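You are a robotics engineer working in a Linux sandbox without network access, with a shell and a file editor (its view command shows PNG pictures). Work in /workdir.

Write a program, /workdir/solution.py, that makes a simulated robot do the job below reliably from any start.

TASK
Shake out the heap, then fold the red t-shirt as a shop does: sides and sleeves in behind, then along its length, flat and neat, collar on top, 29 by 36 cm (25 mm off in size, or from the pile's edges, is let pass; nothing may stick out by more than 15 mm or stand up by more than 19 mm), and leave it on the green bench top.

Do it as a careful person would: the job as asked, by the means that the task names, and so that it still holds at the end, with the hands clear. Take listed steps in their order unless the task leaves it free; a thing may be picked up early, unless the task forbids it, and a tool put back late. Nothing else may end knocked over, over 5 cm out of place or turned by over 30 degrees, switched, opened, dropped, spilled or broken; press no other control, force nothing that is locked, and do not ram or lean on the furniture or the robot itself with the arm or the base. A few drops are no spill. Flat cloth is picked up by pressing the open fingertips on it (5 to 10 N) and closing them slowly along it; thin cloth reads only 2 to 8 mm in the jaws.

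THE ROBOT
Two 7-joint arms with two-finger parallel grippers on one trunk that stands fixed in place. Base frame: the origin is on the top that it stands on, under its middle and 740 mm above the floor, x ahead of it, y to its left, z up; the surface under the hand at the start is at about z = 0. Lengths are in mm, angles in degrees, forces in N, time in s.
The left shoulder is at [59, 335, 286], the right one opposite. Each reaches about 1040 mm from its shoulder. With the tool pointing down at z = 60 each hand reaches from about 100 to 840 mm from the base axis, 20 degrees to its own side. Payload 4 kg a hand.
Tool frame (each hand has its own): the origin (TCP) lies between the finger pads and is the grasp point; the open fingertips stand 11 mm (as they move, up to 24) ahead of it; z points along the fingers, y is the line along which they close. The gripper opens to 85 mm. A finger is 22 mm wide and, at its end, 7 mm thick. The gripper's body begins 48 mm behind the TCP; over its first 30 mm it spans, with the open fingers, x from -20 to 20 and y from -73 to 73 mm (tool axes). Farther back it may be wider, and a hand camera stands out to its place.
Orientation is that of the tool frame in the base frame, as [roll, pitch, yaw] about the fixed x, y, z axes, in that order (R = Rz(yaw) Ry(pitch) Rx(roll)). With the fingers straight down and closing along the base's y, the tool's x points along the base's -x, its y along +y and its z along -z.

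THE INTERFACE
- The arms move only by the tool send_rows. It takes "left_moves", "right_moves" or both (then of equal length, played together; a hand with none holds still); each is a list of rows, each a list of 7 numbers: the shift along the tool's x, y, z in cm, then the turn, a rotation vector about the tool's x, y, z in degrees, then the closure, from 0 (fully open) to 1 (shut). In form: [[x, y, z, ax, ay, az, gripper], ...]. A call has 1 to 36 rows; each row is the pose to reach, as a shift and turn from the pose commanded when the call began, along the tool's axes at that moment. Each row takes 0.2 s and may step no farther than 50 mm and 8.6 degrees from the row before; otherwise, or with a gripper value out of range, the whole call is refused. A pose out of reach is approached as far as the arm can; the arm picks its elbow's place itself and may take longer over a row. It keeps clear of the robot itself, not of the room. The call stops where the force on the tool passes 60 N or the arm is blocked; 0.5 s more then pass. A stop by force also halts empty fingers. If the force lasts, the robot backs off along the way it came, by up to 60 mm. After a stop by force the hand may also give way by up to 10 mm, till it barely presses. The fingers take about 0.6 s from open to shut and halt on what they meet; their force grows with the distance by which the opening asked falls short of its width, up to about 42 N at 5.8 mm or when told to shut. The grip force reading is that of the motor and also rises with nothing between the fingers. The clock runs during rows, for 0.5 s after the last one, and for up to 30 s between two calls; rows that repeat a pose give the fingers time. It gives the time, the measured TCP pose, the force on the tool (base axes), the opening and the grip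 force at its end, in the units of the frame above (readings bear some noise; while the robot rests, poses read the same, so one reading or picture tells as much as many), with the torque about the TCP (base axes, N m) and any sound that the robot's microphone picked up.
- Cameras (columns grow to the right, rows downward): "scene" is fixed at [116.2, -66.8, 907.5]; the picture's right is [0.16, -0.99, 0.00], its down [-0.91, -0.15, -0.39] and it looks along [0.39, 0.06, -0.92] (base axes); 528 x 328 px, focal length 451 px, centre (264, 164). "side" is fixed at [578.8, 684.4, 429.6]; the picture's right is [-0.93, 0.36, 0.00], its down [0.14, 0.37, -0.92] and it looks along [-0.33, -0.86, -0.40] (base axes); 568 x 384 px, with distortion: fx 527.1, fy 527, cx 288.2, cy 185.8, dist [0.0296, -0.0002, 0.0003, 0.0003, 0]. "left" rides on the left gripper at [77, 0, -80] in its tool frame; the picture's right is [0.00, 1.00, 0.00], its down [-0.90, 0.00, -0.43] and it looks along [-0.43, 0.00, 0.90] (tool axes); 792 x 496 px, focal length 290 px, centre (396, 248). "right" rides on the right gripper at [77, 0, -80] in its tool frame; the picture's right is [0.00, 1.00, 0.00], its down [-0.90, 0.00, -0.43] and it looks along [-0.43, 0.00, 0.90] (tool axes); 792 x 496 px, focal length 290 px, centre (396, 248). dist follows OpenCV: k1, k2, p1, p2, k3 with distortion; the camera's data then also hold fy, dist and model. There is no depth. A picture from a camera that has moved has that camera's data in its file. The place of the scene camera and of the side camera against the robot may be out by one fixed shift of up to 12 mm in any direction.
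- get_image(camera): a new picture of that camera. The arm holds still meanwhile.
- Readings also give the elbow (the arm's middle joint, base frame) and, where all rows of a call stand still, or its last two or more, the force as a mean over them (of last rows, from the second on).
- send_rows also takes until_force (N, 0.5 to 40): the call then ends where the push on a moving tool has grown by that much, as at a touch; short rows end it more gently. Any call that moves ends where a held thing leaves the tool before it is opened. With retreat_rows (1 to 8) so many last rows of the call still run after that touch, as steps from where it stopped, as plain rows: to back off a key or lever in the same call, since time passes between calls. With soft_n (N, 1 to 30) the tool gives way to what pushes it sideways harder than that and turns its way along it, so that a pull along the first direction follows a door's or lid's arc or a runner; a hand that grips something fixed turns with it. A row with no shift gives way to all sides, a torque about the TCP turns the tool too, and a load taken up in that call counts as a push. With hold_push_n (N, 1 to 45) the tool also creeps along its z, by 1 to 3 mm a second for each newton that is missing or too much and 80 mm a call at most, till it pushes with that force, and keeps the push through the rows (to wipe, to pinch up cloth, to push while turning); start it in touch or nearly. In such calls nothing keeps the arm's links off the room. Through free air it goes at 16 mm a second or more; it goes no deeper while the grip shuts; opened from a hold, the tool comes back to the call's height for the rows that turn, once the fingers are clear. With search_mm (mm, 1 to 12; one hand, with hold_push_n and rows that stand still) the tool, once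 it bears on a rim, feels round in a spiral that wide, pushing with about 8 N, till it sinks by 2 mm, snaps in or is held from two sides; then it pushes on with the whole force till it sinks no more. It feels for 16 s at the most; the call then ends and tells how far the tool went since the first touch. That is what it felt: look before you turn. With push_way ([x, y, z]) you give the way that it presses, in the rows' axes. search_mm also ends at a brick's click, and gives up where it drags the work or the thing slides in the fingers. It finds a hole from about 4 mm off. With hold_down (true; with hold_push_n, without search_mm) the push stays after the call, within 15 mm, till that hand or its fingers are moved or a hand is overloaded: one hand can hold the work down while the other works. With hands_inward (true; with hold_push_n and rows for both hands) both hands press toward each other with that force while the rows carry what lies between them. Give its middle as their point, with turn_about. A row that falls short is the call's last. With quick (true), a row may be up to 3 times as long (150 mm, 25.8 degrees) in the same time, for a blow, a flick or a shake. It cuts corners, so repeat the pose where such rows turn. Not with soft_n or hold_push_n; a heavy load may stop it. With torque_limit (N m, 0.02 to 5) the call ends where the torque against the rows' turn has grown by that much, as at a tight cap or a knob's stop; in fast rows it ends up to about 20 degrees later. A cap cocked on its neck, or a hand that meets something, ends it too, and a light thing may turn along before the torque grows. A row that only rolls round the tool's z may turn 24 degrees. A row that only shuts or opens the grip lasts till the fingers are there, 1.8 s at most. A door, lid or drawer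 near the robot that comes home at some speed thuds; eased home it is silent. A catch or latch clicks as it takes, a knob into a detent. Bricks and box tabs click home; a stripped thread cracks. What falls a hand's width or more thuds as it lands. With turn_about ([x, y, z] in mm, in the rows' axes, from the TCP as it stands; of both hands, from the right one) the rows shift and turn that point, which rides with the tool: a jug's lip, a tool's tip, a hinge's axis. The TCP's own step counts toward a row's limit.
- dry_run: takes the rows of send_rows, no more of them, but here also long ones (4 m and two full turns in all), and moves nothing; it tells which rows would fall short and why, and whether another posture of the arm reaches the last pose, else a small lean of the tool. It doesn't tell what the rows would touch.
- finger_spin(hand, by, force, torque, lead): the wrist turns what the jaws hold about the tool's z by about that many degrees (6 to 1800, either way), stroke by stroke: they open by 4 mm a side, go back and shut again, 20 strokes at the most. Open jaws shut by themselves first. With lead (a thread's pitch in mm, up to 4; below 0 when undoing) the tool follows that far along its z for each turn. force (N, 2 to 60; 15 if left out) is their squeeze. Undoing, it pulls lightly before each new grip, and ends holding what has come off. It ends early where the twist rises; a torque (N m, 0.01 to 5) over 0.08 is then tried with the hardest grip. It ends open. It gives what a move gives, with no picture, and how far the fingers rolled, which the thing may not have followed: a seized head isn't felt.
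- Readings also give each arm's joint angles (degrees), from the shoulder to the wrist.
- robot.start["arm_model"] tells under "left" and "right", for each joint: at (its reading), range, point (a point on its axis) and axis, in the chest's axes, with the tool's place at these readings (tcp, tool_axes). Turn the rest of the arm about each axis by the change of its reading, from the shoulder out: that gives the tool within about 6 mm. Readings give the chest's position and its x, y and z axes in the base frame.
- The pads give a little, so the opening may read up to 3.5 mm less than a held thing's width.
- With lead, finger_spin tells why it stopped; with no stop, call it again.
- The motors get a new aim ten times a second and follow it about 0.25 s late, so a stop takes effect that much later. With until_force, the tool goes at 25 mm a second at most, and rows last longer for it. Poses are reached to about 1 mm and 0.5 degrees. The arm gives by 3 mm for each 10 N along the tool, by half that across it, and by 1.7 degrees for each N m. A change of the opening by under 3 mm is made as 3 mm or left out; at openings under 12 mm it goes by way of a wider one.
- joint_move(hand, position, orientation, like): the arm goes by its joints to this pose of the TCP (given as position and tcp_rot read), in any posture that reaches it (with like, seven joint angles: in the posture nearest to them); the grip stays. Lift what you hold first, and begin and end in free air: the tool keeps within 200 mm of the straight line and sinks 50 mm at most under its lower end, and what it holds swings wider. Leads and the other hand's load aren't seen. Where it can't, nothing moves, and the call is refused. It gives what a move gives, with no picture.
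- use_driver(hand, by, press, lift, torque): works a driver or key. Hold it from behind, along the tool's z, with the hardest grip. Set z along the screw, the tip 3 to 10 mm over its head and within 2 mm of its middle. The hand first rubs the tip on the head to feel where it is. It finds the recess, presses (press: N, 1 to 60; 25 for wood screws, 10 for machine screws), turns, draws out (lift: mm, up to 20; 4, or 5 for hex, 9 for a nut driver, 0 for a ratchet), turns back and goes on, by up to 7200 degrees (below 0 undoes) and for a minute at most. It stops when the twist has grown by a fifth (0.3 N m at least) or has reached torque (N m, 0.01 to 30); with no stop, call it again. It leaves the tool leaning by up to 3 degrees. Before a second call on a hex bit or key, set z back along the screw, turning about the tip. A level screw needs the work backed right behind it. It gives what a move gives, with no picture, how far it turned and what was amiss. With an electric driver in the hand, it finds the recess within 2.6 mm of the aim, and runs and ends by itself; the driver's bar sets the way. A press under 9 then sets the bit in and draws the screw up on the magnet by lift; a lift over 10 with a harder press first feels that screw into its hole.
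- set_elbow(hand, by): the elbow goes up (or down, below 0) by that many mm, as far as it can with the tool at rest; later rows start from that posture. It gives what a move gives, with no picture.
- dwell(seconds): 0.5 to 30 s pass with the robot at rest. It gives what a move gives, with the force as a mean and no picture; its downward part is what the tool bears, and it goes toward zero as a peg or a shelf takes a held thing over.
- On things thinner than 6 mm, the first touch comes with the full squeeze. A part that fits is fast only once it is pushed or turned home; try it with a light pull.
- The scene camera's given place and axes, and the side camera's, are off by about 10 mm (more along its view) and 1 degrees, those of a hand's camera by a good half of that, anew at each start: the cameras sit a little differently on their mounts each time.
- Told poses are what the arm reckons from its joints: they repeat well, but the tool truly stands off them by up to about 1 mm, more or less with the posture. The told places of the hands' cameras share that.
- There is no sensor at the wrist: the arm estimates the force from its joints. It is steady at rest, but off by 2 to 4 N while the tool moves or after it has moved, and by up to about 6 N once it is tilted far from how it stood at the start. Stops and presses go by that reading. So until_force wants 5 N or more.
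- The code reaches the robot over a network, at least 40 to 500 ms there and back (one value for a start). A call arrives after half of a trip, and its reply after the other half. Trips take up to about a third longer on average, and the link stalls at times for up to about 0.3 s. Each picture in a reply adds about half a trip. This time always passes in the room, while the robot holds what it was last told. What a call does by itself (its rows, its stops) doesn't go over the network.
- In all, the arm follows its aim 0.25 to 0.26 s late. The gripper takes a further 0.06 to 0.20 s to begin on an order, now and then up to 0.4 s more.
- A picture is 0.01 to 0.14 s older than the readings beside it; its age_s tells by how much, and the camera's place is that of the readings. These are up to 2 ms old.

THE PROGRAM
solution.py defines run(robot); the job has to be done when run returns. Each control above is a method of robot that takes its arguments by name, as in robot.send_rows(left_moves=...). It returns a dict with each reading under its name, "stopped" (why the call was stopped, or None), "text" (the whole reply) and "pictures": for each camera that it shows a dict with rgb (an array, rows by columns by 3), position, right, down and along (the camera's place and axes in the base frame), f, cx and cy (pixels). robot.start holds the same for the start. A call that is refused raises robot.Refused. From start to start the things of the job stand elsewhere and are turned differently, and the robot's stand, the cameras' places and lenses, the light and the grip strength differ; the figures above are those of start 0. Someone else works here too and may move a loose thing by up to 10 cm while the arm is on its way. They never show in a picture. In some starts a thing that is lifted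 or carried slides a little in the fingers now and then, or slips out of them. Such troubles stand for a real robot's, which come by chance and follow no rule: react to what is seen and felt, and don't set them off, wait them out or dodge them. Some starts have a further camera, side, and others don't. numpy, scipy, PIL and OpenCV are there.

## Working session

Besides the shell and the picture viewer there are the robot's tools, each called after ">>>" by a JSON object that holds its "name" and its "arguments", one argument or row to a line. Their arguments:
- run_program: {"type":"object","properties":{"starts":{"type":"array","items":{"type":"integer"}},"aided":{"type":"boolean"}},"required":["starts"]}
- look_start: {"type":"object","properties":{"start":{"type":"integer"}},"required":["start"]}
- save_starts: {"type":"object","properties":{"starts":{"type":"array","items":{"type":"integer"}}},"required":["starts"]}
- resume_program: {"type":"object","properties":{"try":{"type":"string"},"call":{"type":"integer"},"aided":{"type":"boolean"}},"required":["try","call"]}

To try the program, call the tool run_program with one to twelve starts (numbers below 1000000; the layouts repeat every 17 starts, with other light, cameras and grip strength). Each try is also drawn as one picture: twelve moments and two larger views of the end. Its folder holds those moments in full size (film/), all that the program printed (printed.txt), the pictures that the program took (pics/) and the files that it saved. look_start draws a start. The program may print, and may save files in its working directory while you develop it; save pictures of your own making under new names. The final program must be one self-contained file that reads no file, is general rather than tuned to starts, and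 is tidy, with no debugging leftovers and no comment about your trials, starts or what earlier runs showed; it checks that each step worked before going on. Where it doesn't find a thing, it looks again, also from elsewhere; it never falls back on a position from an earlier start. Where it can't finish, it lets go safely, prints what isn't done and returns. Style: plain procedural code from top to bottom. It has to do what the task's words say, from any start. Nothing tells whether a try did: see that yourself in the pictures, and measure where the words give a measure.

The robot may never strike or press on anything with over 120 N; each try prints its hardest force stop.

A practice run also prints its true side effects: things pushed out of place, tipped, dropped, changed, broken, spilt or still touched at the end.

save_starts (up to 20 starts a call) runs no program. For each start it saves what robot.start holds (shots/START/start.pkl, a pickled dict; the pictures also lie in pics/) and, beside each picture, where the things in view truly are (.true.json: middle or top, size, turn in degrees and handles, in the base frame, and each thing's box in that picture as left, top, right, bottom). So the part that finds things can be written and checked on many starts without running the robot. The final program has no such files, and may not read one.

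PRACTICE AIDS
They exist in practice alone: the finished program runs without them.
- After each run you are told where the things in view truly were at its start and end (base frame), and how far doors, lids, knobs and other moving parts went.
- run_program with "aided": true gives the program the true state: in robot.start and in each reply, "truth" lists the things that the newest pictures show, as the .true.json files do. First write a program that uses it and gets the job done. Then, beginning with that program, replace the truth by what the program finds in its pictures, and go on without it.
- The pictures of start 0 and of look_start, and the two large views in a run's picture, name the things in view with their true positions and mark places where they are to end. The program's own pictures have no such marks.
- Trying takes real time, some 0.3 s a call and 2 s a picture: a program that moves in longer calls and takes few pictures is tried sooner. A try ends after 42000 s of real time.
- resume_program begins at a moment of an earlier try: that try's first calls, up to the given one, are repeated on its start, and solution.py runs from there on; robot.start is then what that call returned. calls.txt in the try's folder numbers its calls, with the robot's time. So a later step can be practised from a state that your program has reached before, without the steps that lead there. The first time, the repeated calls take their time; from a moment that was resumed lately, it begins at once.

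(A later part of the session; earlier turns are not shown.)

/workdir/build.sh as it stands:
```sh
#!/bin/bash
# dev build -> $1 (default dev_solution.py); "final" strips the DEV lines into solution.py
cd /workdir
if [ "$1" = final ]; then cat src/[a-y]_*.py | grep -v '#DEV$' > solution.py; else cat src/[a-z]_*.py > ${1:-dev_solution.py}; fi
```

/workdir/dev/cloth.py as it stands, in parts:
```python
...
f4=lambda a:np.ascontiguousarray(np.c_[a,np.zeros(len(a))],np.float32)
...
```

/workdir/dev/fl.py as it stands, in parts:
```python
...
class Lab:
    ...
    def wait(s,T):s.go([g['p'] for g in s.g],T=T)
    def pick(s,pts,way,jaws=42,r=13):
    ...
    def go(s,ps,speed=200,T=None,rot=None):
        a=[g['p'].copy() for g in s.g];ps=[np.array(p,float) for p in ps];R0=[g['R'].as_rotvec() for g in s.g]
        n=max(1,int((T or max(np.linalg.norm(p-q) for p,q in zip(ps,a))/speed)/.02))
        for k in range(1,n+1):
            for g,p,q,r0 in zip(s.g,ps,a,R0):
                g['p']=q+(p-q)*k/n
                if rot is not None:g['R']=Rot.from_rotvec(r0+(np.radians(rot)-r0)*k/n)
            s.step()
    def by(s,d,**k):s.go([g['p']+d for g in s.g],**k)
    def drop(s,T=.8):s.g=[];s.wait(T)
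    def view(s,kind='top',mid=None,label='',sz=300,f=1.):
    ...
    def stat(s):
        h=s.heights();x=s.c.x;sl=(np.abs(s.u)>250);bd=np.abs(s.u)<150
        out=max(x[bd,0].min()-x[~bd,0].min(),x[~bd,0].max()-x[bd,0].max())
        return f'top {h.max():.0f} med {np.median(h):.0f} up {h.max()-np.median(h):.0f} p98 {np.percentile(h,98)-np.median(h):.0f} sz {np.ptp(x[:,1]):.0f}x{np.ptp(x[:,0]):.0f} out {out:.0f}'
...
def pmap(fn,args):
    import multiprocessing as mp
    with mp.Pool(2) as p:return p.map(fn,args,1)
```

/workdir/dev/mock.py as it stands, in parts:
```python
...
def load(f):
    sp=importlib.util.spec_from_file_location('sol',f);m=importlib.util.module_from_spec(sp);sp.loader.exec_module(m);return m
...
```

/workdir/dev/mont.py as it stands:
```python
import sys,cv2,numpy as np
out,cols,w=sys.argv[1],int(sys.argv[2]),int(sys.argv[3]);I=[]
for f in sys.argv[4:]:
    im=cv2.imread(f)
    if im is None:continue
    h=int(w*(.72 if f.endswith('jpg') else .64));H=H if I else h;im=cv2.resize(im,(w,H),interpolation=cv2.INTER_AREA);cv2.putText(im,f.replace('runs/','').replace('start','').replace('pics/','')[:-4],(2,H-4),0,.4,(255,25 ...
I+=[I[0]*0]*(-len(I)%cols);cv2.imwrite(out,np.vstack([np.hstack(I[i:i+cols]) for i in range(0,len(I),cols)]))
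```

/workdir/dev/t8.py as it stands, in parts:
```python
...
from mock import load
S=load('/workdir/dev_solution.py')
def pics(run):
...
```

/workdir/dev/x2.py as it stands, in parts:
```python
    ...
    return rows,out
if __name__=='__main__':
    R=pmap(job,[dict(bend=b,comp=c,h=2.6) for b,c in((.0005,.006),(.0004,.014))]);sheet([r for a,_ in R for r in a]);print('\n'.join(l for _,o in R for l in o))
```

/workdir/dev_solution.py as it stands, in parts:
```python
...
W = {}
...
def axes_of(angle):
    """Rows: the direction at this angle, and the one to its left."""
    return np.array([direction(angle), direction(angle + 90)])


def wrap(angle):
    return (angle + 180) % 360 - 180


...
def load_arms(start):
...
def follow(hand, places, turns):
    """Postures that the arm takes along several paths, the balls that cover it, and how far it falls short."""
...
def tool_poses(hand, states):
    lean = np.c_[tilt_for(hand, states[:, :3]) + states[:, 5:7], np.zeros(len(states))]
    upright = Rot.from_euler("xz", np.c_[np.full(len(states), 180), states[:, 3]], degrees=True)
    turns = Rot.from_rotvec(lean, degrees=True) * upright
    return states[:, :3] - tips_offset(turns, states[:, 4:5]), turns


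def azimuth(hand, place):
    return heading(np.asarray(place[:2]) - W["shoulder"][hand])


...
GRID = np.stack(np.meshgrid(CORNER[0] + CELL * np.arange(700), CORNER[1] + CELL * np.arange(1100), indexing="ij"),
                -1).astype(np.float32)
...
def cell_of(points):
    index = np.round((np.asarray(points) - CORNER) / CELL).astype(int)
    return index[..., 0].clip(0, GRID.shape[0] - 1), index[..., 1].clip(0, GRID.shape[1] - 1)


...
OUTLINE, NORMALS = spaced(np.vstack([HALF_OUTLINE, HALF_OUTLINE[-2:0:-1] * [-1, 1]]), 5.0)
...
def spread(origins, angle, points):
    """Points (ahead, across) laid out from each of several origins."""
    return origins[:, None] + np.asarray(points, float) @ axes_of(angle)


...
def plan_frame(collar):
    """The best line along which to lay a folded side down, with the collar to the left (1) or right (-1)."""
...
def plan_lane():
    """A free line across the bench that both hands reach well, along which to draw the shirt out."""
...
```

View /workdir/v/a.png

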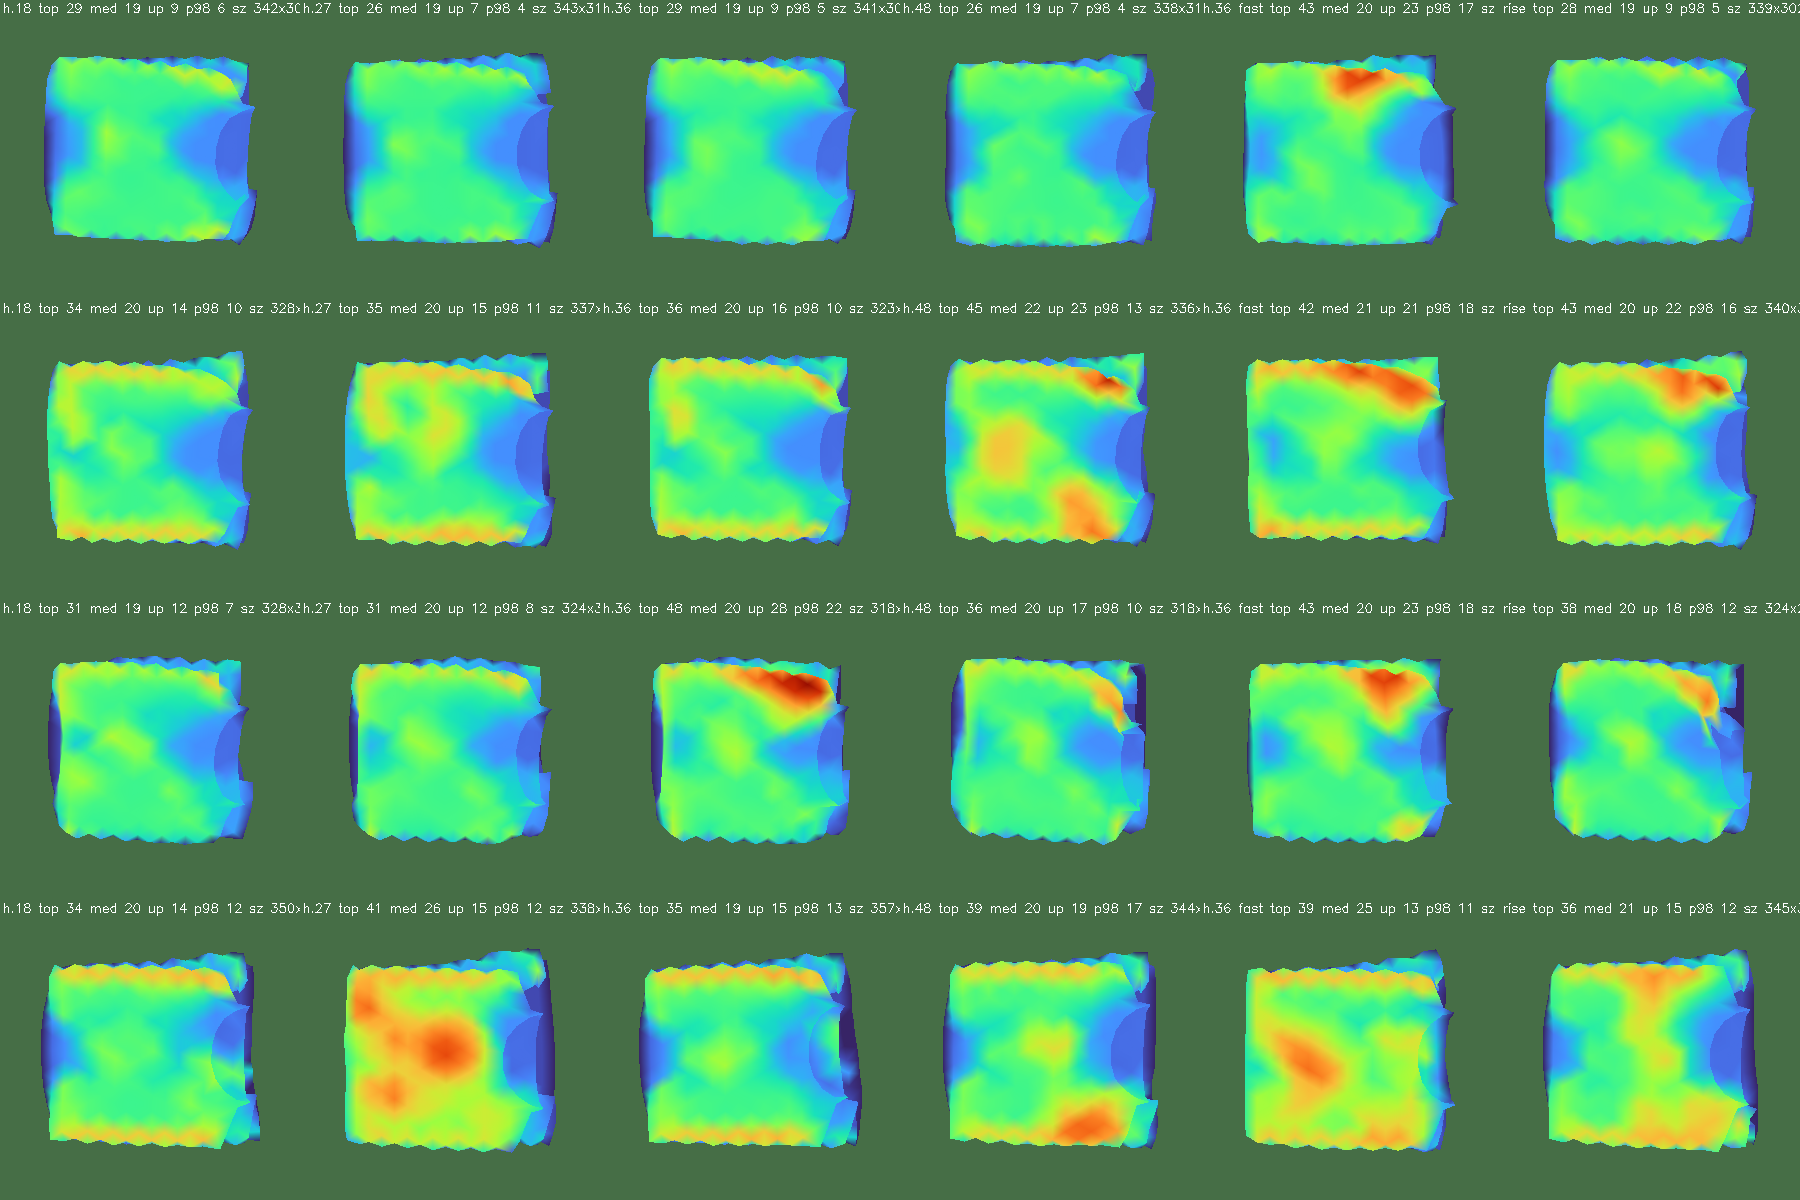

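```bash
cd /workdir
python3 dev/mont.py v/a.png 6 320 runs/010_start5/s*.jpg runs/010_start9/s*.jpg runs/010_start13/s*.jpg; grep -B3 TROUBLE runs/010_start5/log.txt runs/010_start13/log.txt -h | cut -c1-260; grep -hE 'stretch|chord' runs/010_start{9,5}/log.txt | tr '\n' ';'
```

```text
side -1 0.81 0.0 turn 158
choose 3 of 4 risk 42 rows 60 left room -28 row 13 at [253, 565, 0, -55, 42, 0, 0]
choose 15 of 48 risk 42 rows 60 left room -28 row 13 at [253, 565, 0, -55, 42, 0, 0]
TROUBLE the arms can't do it from here
--
shift [294, -33] 3 to [323, -1] 3 90
choose 3 of 4 risk 90 rows 24 left room -11 row 19 at [606, 267, 14, -87, 42, -1, 14]; right room -52 row 19 at [636, -233, 14, -87, 42, -1, 23]
choose 87 of 108 risk 90 rows 24 left room -11 row 19 at [606, 267, 14, -87, 42, -1, 14]; right room -51 row 19 at [636, -233, 14, -87, 42, -13, 22]
TROUBLE the arms can't do it from here
chord 313 False;chord 557 False;stretch 577 0.9;stretch 607 0.3;stretch 637 1.1;stretch 667 1.9;stretch 697 4.9;stretch 727 8.0;chord 624 True;stretch 644 -0.9;stretch 674 -0.2;stretch 704 3.0;stretch 734 7.7;stretch 606 3.2;stretch 636 6.1;chord 318 False;chord 505 True;chord 606 True;stretch 626 -0.9;stretch 656 0.5;stretch 686 3.6;stretch 716 3.2;stretch 746 6.8;chord 464 True;chord 566 True;stretch 586 -1.1;stretch 616 -2.7;stretch 646 -1.3;stretch 676 0.5;stretch 706 2.0;stretch 736 7.9;
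```

View /workdir/v/a.png

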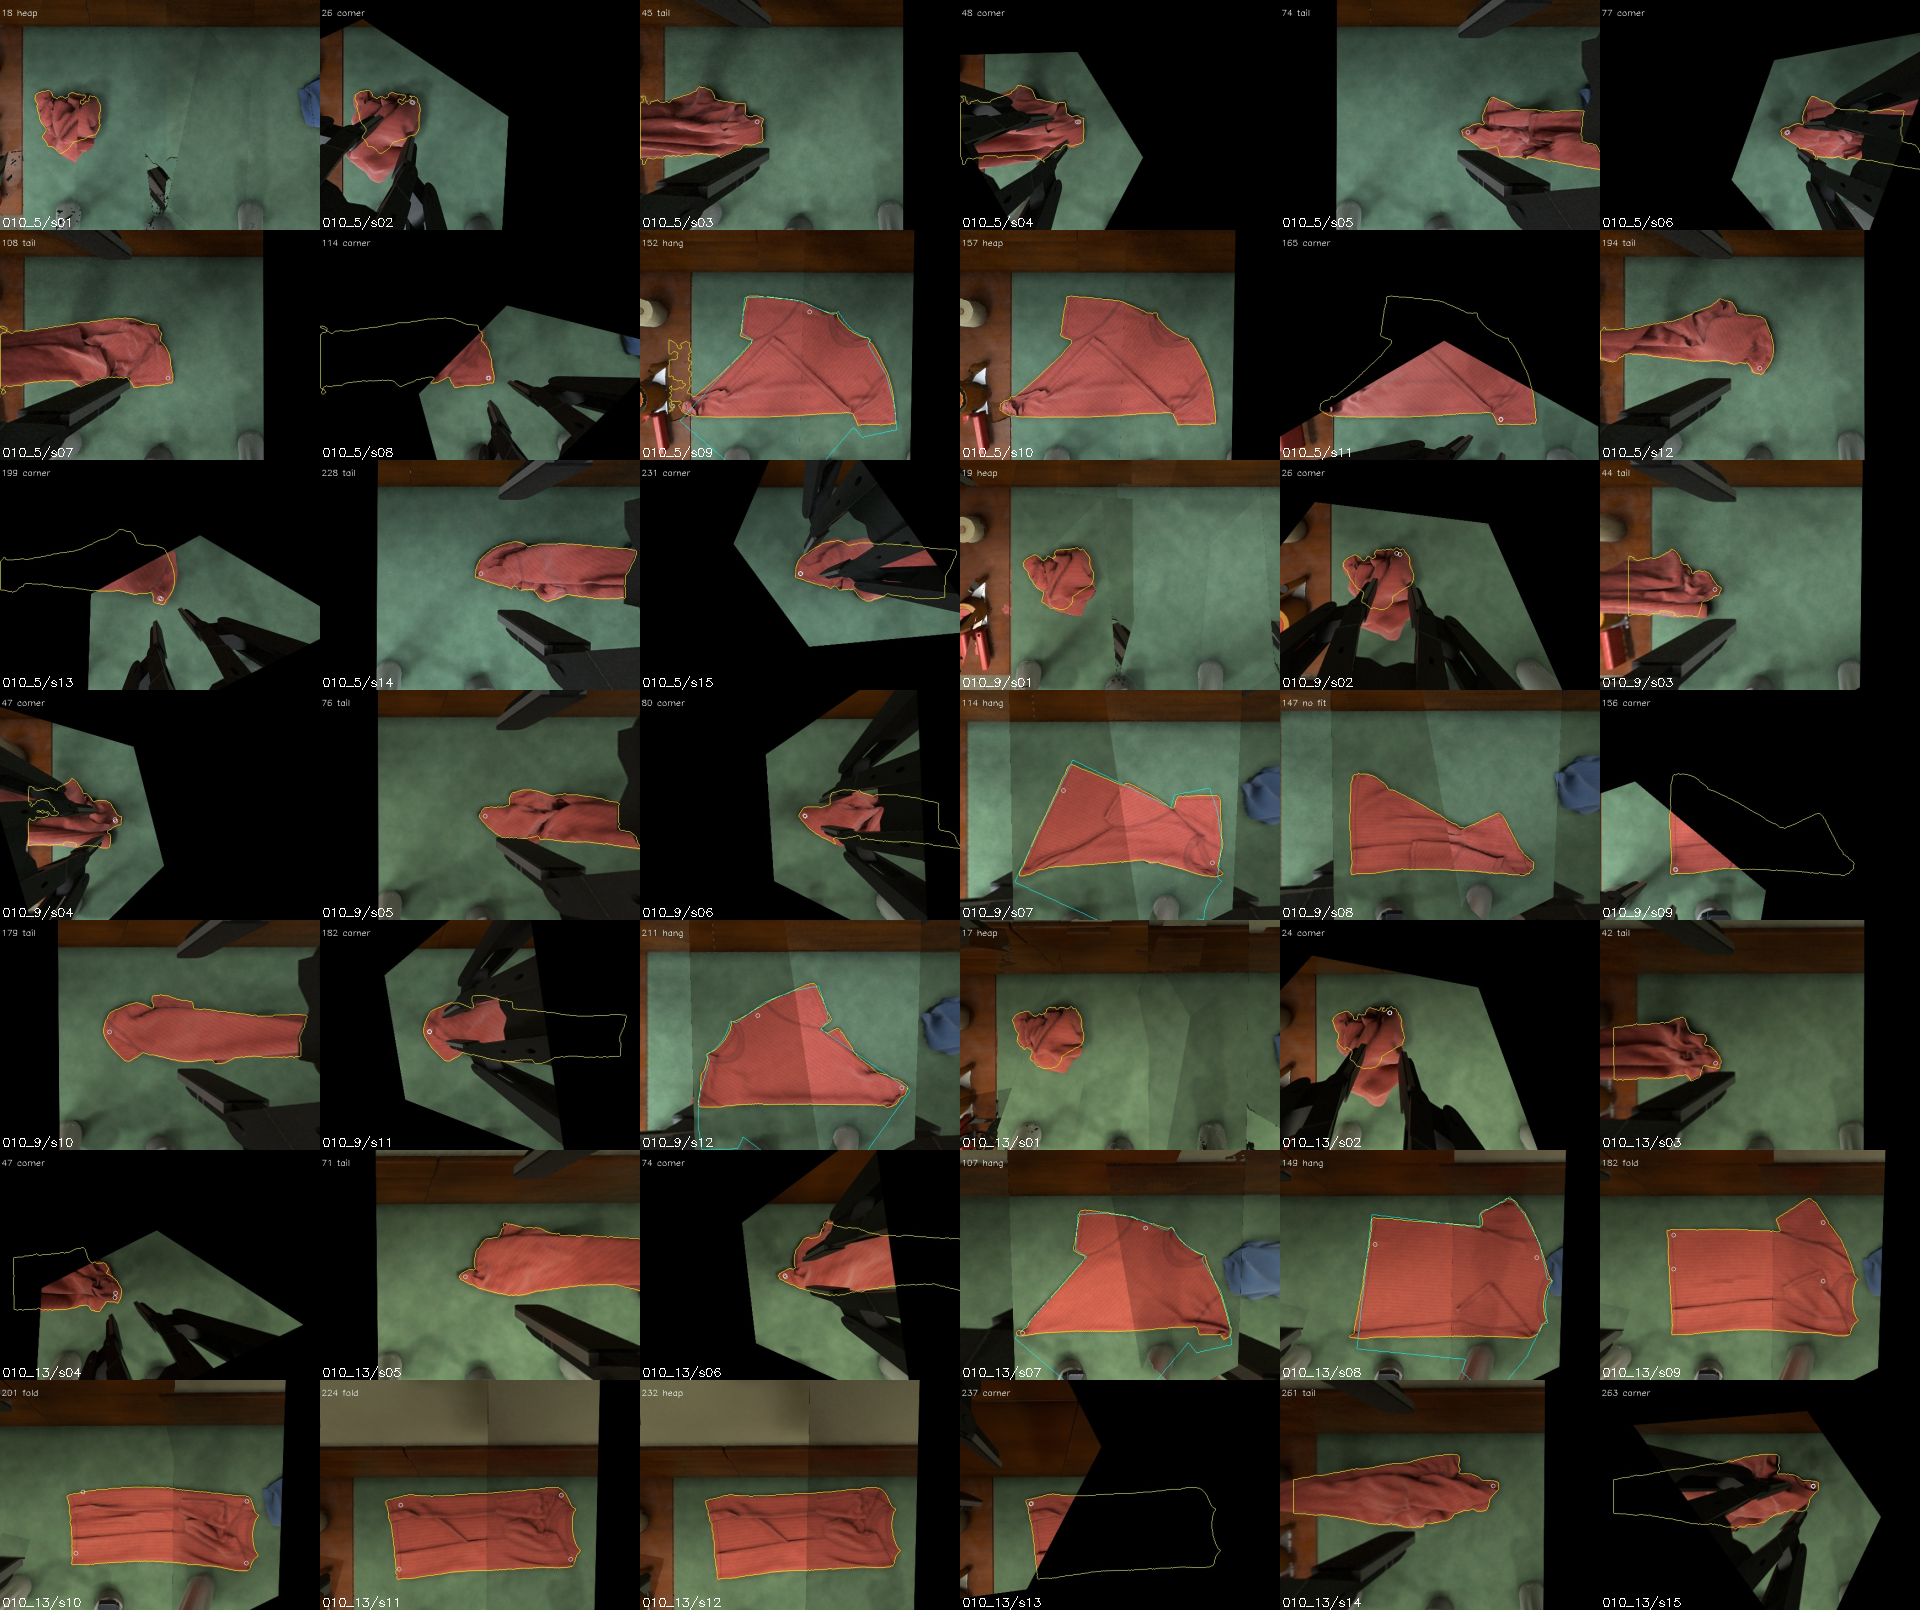

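```bash
cd /workdir; cat dev/kmock.py | head -60; cat dev/t12.py | head -40; python3 dev/mont.py v/a.png 4 480 shots/{1,4,7,14,3,13,6,12}/pics/000_scene.png
```

```text
import sys,pickle,numpy as np,importlib,os
sys.path.insert(0,'/workdir/dev')
from kin import *
class R:
    class Refused(Exception):pass
    def __init__(s,n):
        s.start=pickle.load(open(f'/workdir/shots/{n}/start.pkl','rb'));s.M=s.start['arm_model'];s.clock=0
        import json;s.tr=json.load(open(f'/workdir/shots/{n}/pics/000_scene.true.json'))['things'];s.start['truth']=s.tr
        s.q={h:np.array(s.start[h+'_joint angles']) for h in('left','right')};s.k=0
    def rep(s):
        r={'stopped':None,'clock':round(s.clock,1),'truth':s.tr,'pictures':{}}
        for h in s.q:
            p,Rm,P,A=fk(s.M[h],s.q[h]);r[h+'_position']=np.round(p,1).tolist();r[h+'_tcp_rot']=Rot.from_matrix(Rm).as_euler('xyz',degrees=True);r[h+'_force']=[0,-5 if h=='left' else 5,0];r[h+'_gripper_width']=0;r[h+'_joint angles']=s.q[h]
        return r
    def send_rows(s,**k):
        for h in s.q:
            if h+'_moves' not in k:continue
            p0,R0,_,_=fk(s.M[h],s.q[h]);rows=np.array(k[h+'_moves'])
            for r in rows: s.q[h],e=ik(s.M[h],s.q[h],p0+R0@r[:3]*10,R0@Rot.from_rotvec(r[3:6],degrees=True).as_matrix())
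        s.clock+=len(rows)*.2+.7
        return s.rep()
    def joint_move(s,hand,position,orientation,like):
        s.q[hand],e=ik(s.M[hand],like,np.array(position),Rot.from_euler('xyz',orientation,degrees=True).as_matrix());return s.rep()
    def get_image(s,camera):
        s.k+=1
        s.tr[1]['own_corners']=[[420,-30,200 if s.k<5 else 60],[300,0,300],[420,-30,300],[420,-30,150]];return s.rep()
    def dwell(s,seconds):return s.rep()
os.chdir('/tmp');open('log.txt','w')
importlib.import_module(sys.argv[1]).run(R(int(sys.argv[2])))
print(''.join(l for l in open('log.txt') if not l.startswith('    T')))
import sys; sys.path.insert(0,'/workdir/dev')
from t11 import *
ims=[];keep=[]
for run in sys.argv[1:]:
    for k,pp,m,f in states(run):
        sh=S.read_shirt(m,f)
        if not sh or sh['share']<.85:continue
        fit=S.fine_fit(sh['fit'],sh['edge'],np.array([0,20.]))
        for p in pp:
            grid=np.stack(np.meshgrid(np.arange(-120,121),np.arange(-10,131)),-1)
            a=S.sample(p,p['rgb'][...,0].astype(np.float32),S.placed(fit,grid).astype(np.float32),3.)
            if (a>0).mean()<.9:continue
            im=cv2.cvtColor(np.uint8(np.clip((a/np.median(a[60:130,60:180])-1)*400+150,0,255)),cv2.COLOR_GRAY2BGR);im=cv2.resize(im,None,fx=1.6,fy=1.6,interpolation=cv2.INTER_CUBIC)
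            cv2.putText(im,f"{run[4:]} {k} {p['name']} {S.neckline_contrast(p,fit):.2f} d{np.linalg.norm(p['position']-S.at(fit[1:],0)):.0f}",(2,14),0,.45,(0,255,255));ims.append(im)
sheet(ims,4)
```

View /workdir/v/a.png

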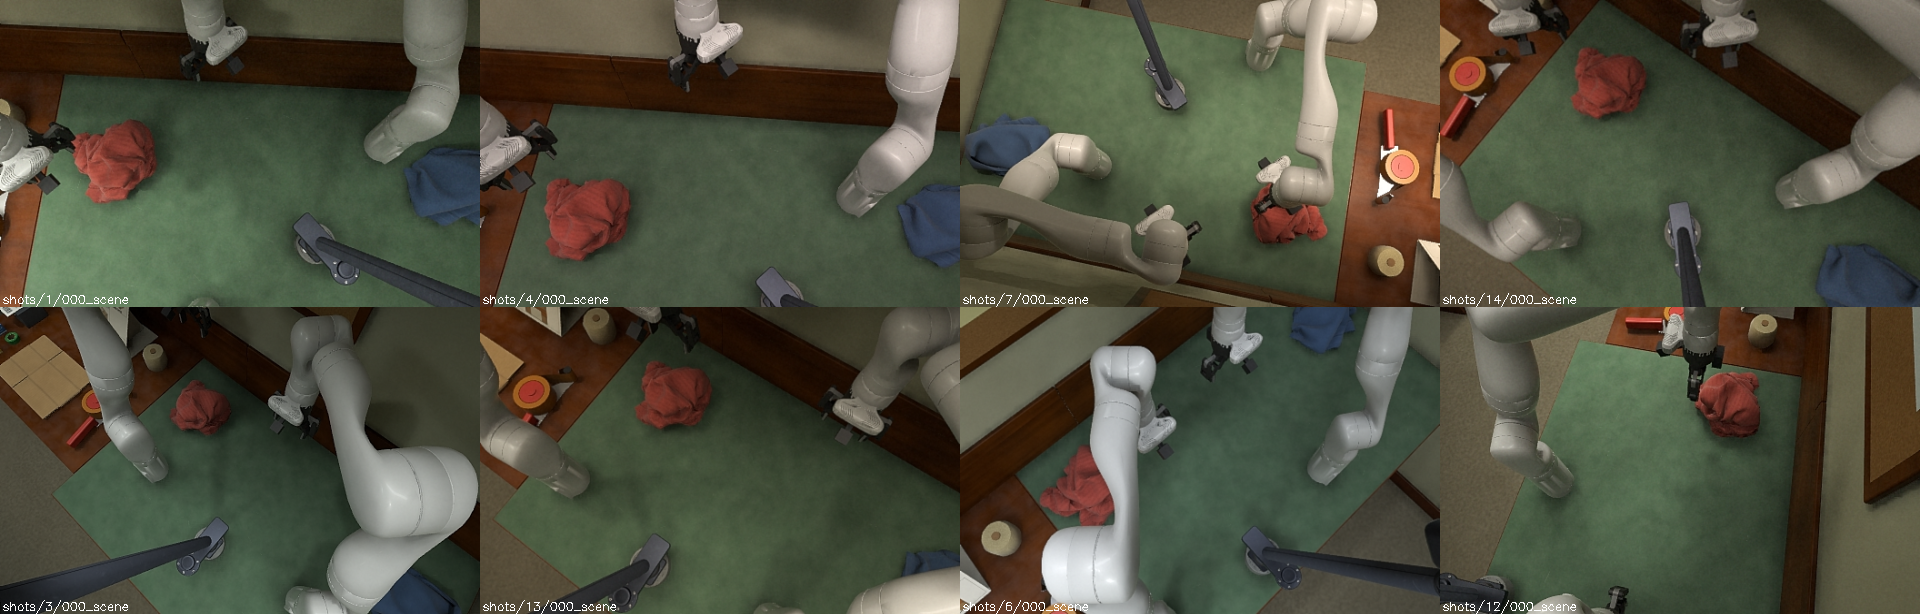

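```bash
cd /workdir; ./build.sh; cat > dev/pl.py <<'E'
"""planning-only harness: synthetic room for a layout"""
import sys,pickle,json,numpy as np,cv2,importlib.util,os
os.chdir('/tmp')
sp=importlib.util.spec_from_file_location('sol','/workdir/dev_solution.py');S=importlib.util.module_from_spec(sp);sp.loader.exec_module(S);S.log=lambda *a:None;W=S.W
LAY=[0,5,9,12,6,16,13,3,1,4,7,14]
def setup(n):
    d=pickle.load(open(f'/workdir/shots/{n}/start.pkl','rb'));b=json.load(open(f'/workdir/shots/{n}/pics/000_scene.true.json'))['things'][0]
    W.clear();W.update(reply=dict(d),cast={},fix={});S.load_arms(d);ang=S.wrap(b['yaw']-90);ax=S.axes_of(ang);c=ax@b['top'][:2]
    W['bench']=B=dict(angle=ang,axes=ax,front=c[0]-390,wall=c[0]+390,right=c[1]-639,left=c[1]+639)
    back,left=np.moveaxis(S.GRID@ax.T,-1,0);strip=(back>B['front'])&(back<B['wall'])&(left>B['right']);W['top']=strip&(left<B['left']);W['area']=strip&(left<B['left']+85)
    free=(strip&(left<B['left']+60)&(np.hypot(back-B['wall']+263,left-B['left']+1140)>112)).astype(np.uint8)
    for x,y,r in((60,330,50),(60,-330,50),(0,0,60)):free[np.hypot(S.GRID[...,0]-x,S.GRID[...,1]-y)<r]=0
    W['room']=2*(cv2.distanceTransform(free,2,5)-cv2.distanceTransform(1-free,2,5))
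def put(h,p,yaw,opening=85,lean=(0,0)):
    "teleport a hand"
    W['state'][h]=np.r_[p,yaw,opening,lean].astype(float);az=S.azimuth(h,p);W['reply'][h+'_joint angles']=[-az,18,0,58,0,98,float(S.wrap(az-yaw))]
    pl,t=S.tool_poses(h,np.tile(W['state'][h],(8,1)));W['reply'][h+'_joint angles']=S.follow(h,pl[None],t.as_matrix()[None])[0][0,-1]
def px(p):p=np.asarray(p,float);return np.int32(np.stack([240-p[...,1]/3.2,290-p[...,0]/3.2],-1))
def canvas(label):
    Y,X=np.meshgrid((240-np.arange(480))*3.2,(290-np.arange(360))*3.2);c=S.cell_of(np.dstack([X,Y]));im=np.where((W['room'][c]>0)[...,None],np.where(W['top'][c][...,None],[70,110,70],[40,70,110]),[30,30,30]).astype(np.uint8)
    cv2.putText(im,label,(2,14),0,.5,(255,255,255));return im
def sheet(ims,cols=4):
    ims=ims+[ims[0]*0]*(-len(ims)%cols);cv2.imwrite('/workdir/v/a.png',np.vstack([np.hstack(ims[i:i+cols]) for i in range(0,len(ims),cols)]))
def shape(f,collar):return S.spread(f['origin'][None],f['angle'],np.c_[np.maximum(S.OUTLINE[:,0]+145,0),collar*(360-S.OUTLINE[:,1])])[0]
if __name__=='__main__':
    ims=[]
    for n in LAY:
        setup(n);F={c:S.plan_frame(c) for c in(1,-1)};im=canvas(f"{n} "+' | '.join(f"c{f['cost']:.0f} d{f['depth']} a{f['angle']:.0f}" for f in F.values()));L=S.plan_lane()
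        for c,col in((1,(80,80,255)),(-1,(255,200,80))):cv2.polylines(im,[px(shape(F[c],c))],True,col)
        cv2.polylines(im,[px(S.spread(L['origin'][None],L['angle'],[(0,-420),(0,420)])[0])],False,(255,255,255));ims.append(im)
    sheet(ims)
E
python3 dev/pl.py
```

```text
(no output)
```

View /workdir/v/a.png

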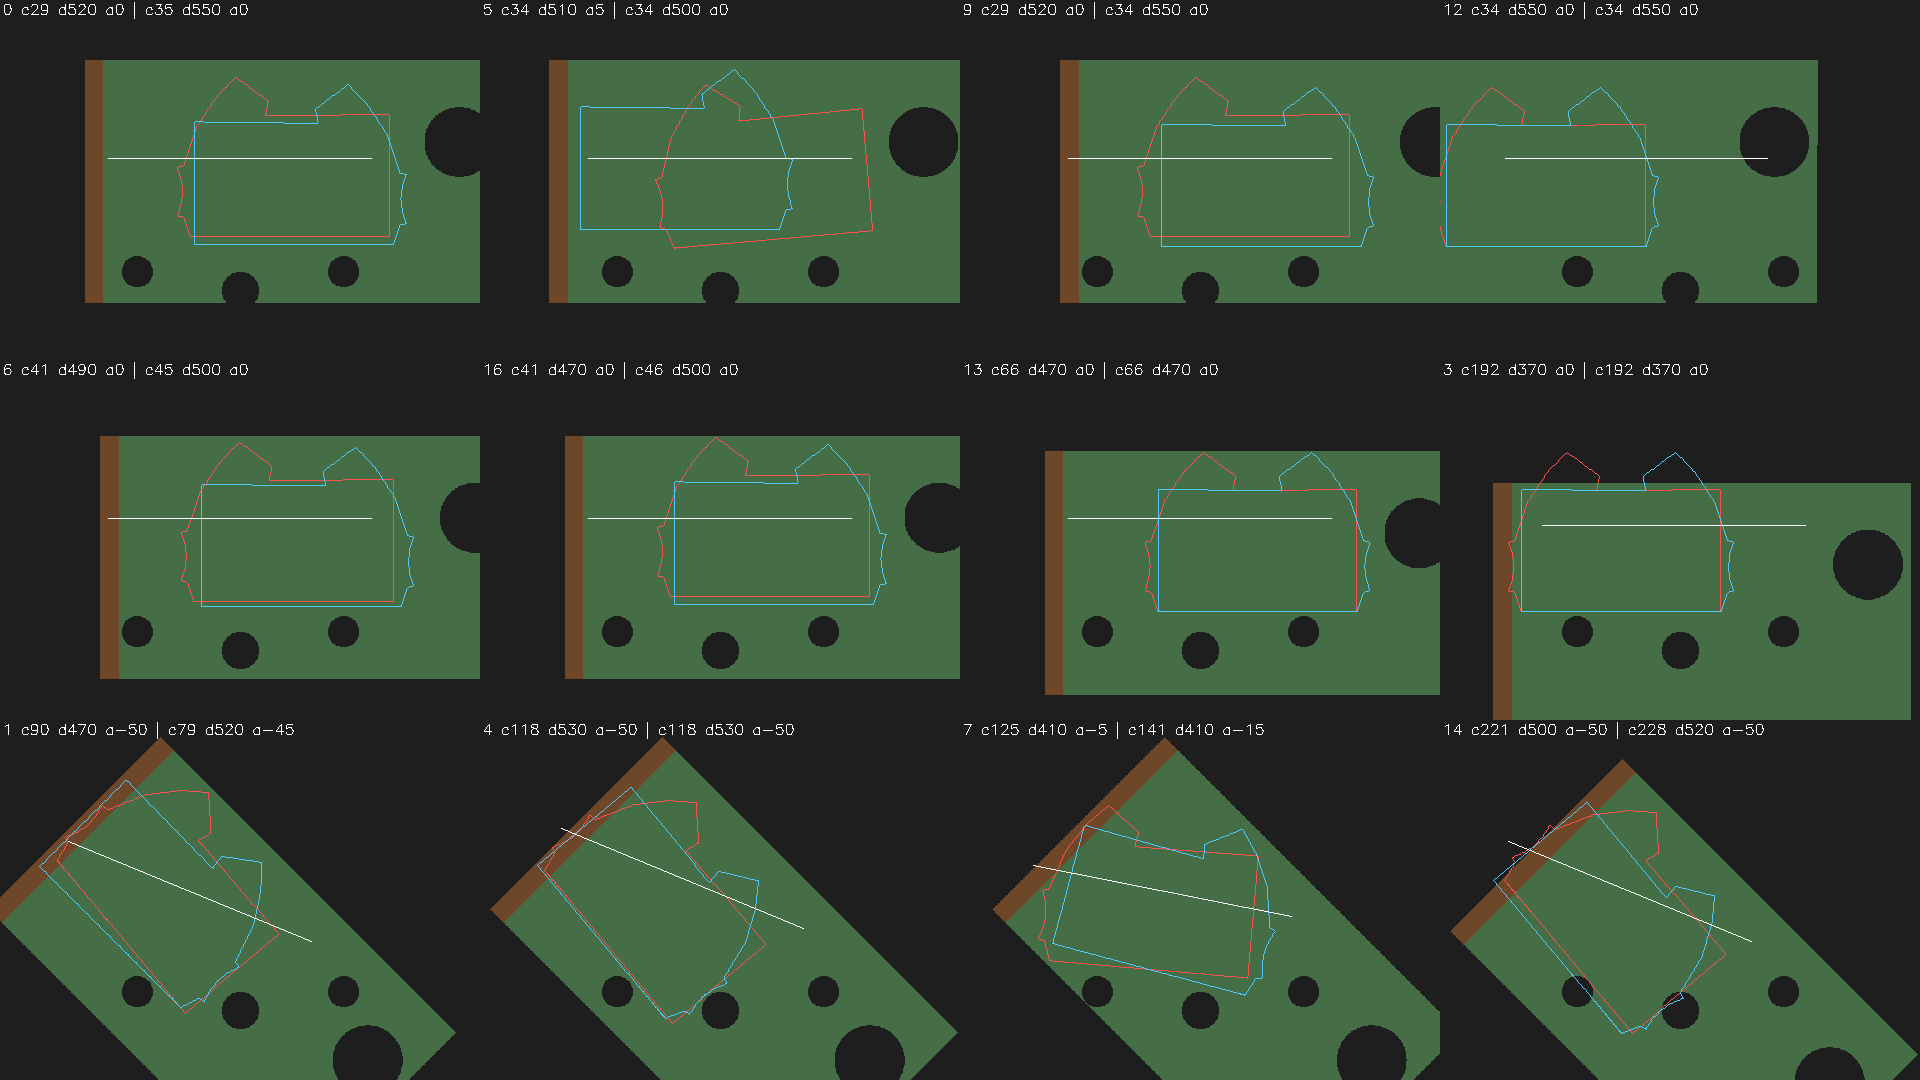

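```bash
cd /workdir/dev; export OMP_NUM_THREADS=1 OPENBLAS_NUM_THREADS=1
cat > x4.py <<'E'
from fl import *
def flat(**k):
    L=Lab(**k);c=L.c;c.x=f4(np.c_[L.u+145,-L.d,c.h*1.1+c.P[:,2]*c.h*.55]);c.v*=0;L.wait(.3);return L
def G(L,x,z,**k):L.go([[x,g['p'][1],z] for g in L.g],**k)
def zlay(L,extra=0):
    L.pick([(290,-64),(290,-656)],[0,1],r=12)
    for g,y in zip(L.g,(-64,-656)):g['y']=y
    L.go([[220,g['y'],60] for g in L.g]);G(L,220,590,speed=250);L.wait(1);L.view('side',mid=(145,-340,250),f=.6)
    G(L,235+extra,520);G(L,0,300);L.view('hem',mid=(145,-340,100),f=.8);G(L,290,20);L.drop()
def mid(L,inset=45,h=390,low=30):
    x=L.c.x;lo,hi=np.percentile(x[np.abs(x[:,1]+357)<40,0],[0,100]);L.pick([(lo+inset,-336),(hi-inset,-336)],[0,-1])
    L.by([0,0,h],speed=230);L.wait(.7);L.view('side',mid=(145,-357,100));L.view('hem',mid=(145,-357,100))
    L.by([0,-40,-60]);L.by([0,-(h-60)-low,-(h-60)+12]);L.drop()
def job(k):
    L=flat(**k);zlay(L);o=[str(k),L.stat()];L.view('top',f=.65,label=L.stat());L.view('bot',f=.65);mid(L);L.view(label=L.stat());L.view('h');L.view('bot');o.append(L.stat());return L.ims[1:],o
if __name__=='__main__':
    R=pmap(job,[dict(bend=.0005,comp=c,h=2.6,muc=a,mut=b) for c,a,b in((.006,.4,.6),(.01,.7,.6),(.004,.7,.9),(.012,.5,.4))]);sheet([[cv2.resize(i,(240,240),interpolation=cv2.INTER_AREA) for i in a] for a,_ in R]);print('\n'.join(l for _,o in R for l in o))
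E
time python3 x4.py
```

```text
{'bend': 0.0005, 'comp': 0.006, 'h': 2.6, 'muc': 0.4, 'mut': 0.6}
top 24 med 9 up 15 p98 9 sz 672x345 out 40
top 29 med 15 up 14 p98 12 sz 350x350 out 39
{'bend': 0.0005, 'comp': 0.01, 'h': 2.6, 'muc': 0.7, 'mut': 0.6}
top 26 med 10 up 17 p98 11 sz 672x338 out 36
top 33 med 15 up 18 p98 14 sz 344x373 out 51
{'bend': 0.0005, 'comp': 0.004, 'h': 2.6, 'muc': 0.7, 'mut': 0.9}
top 18 med 9 up 9 p98 7 sz 660x333 out 44
top 39 med 15 up 24 p98 20 sz 346x312 out 24
{'bend': 0.0005, 'comp': 0.012, 'h': 2.6, 'muc': 0.5, 'mut': 0.4}
top 26 med 10 up 16 p98 10 sz 674x319 out 26
top 37 med 16 up 20 p98 17 sz 338x334 out 27
real	0m34.805s
user	1m7.747s
sys	0m0.135s
```

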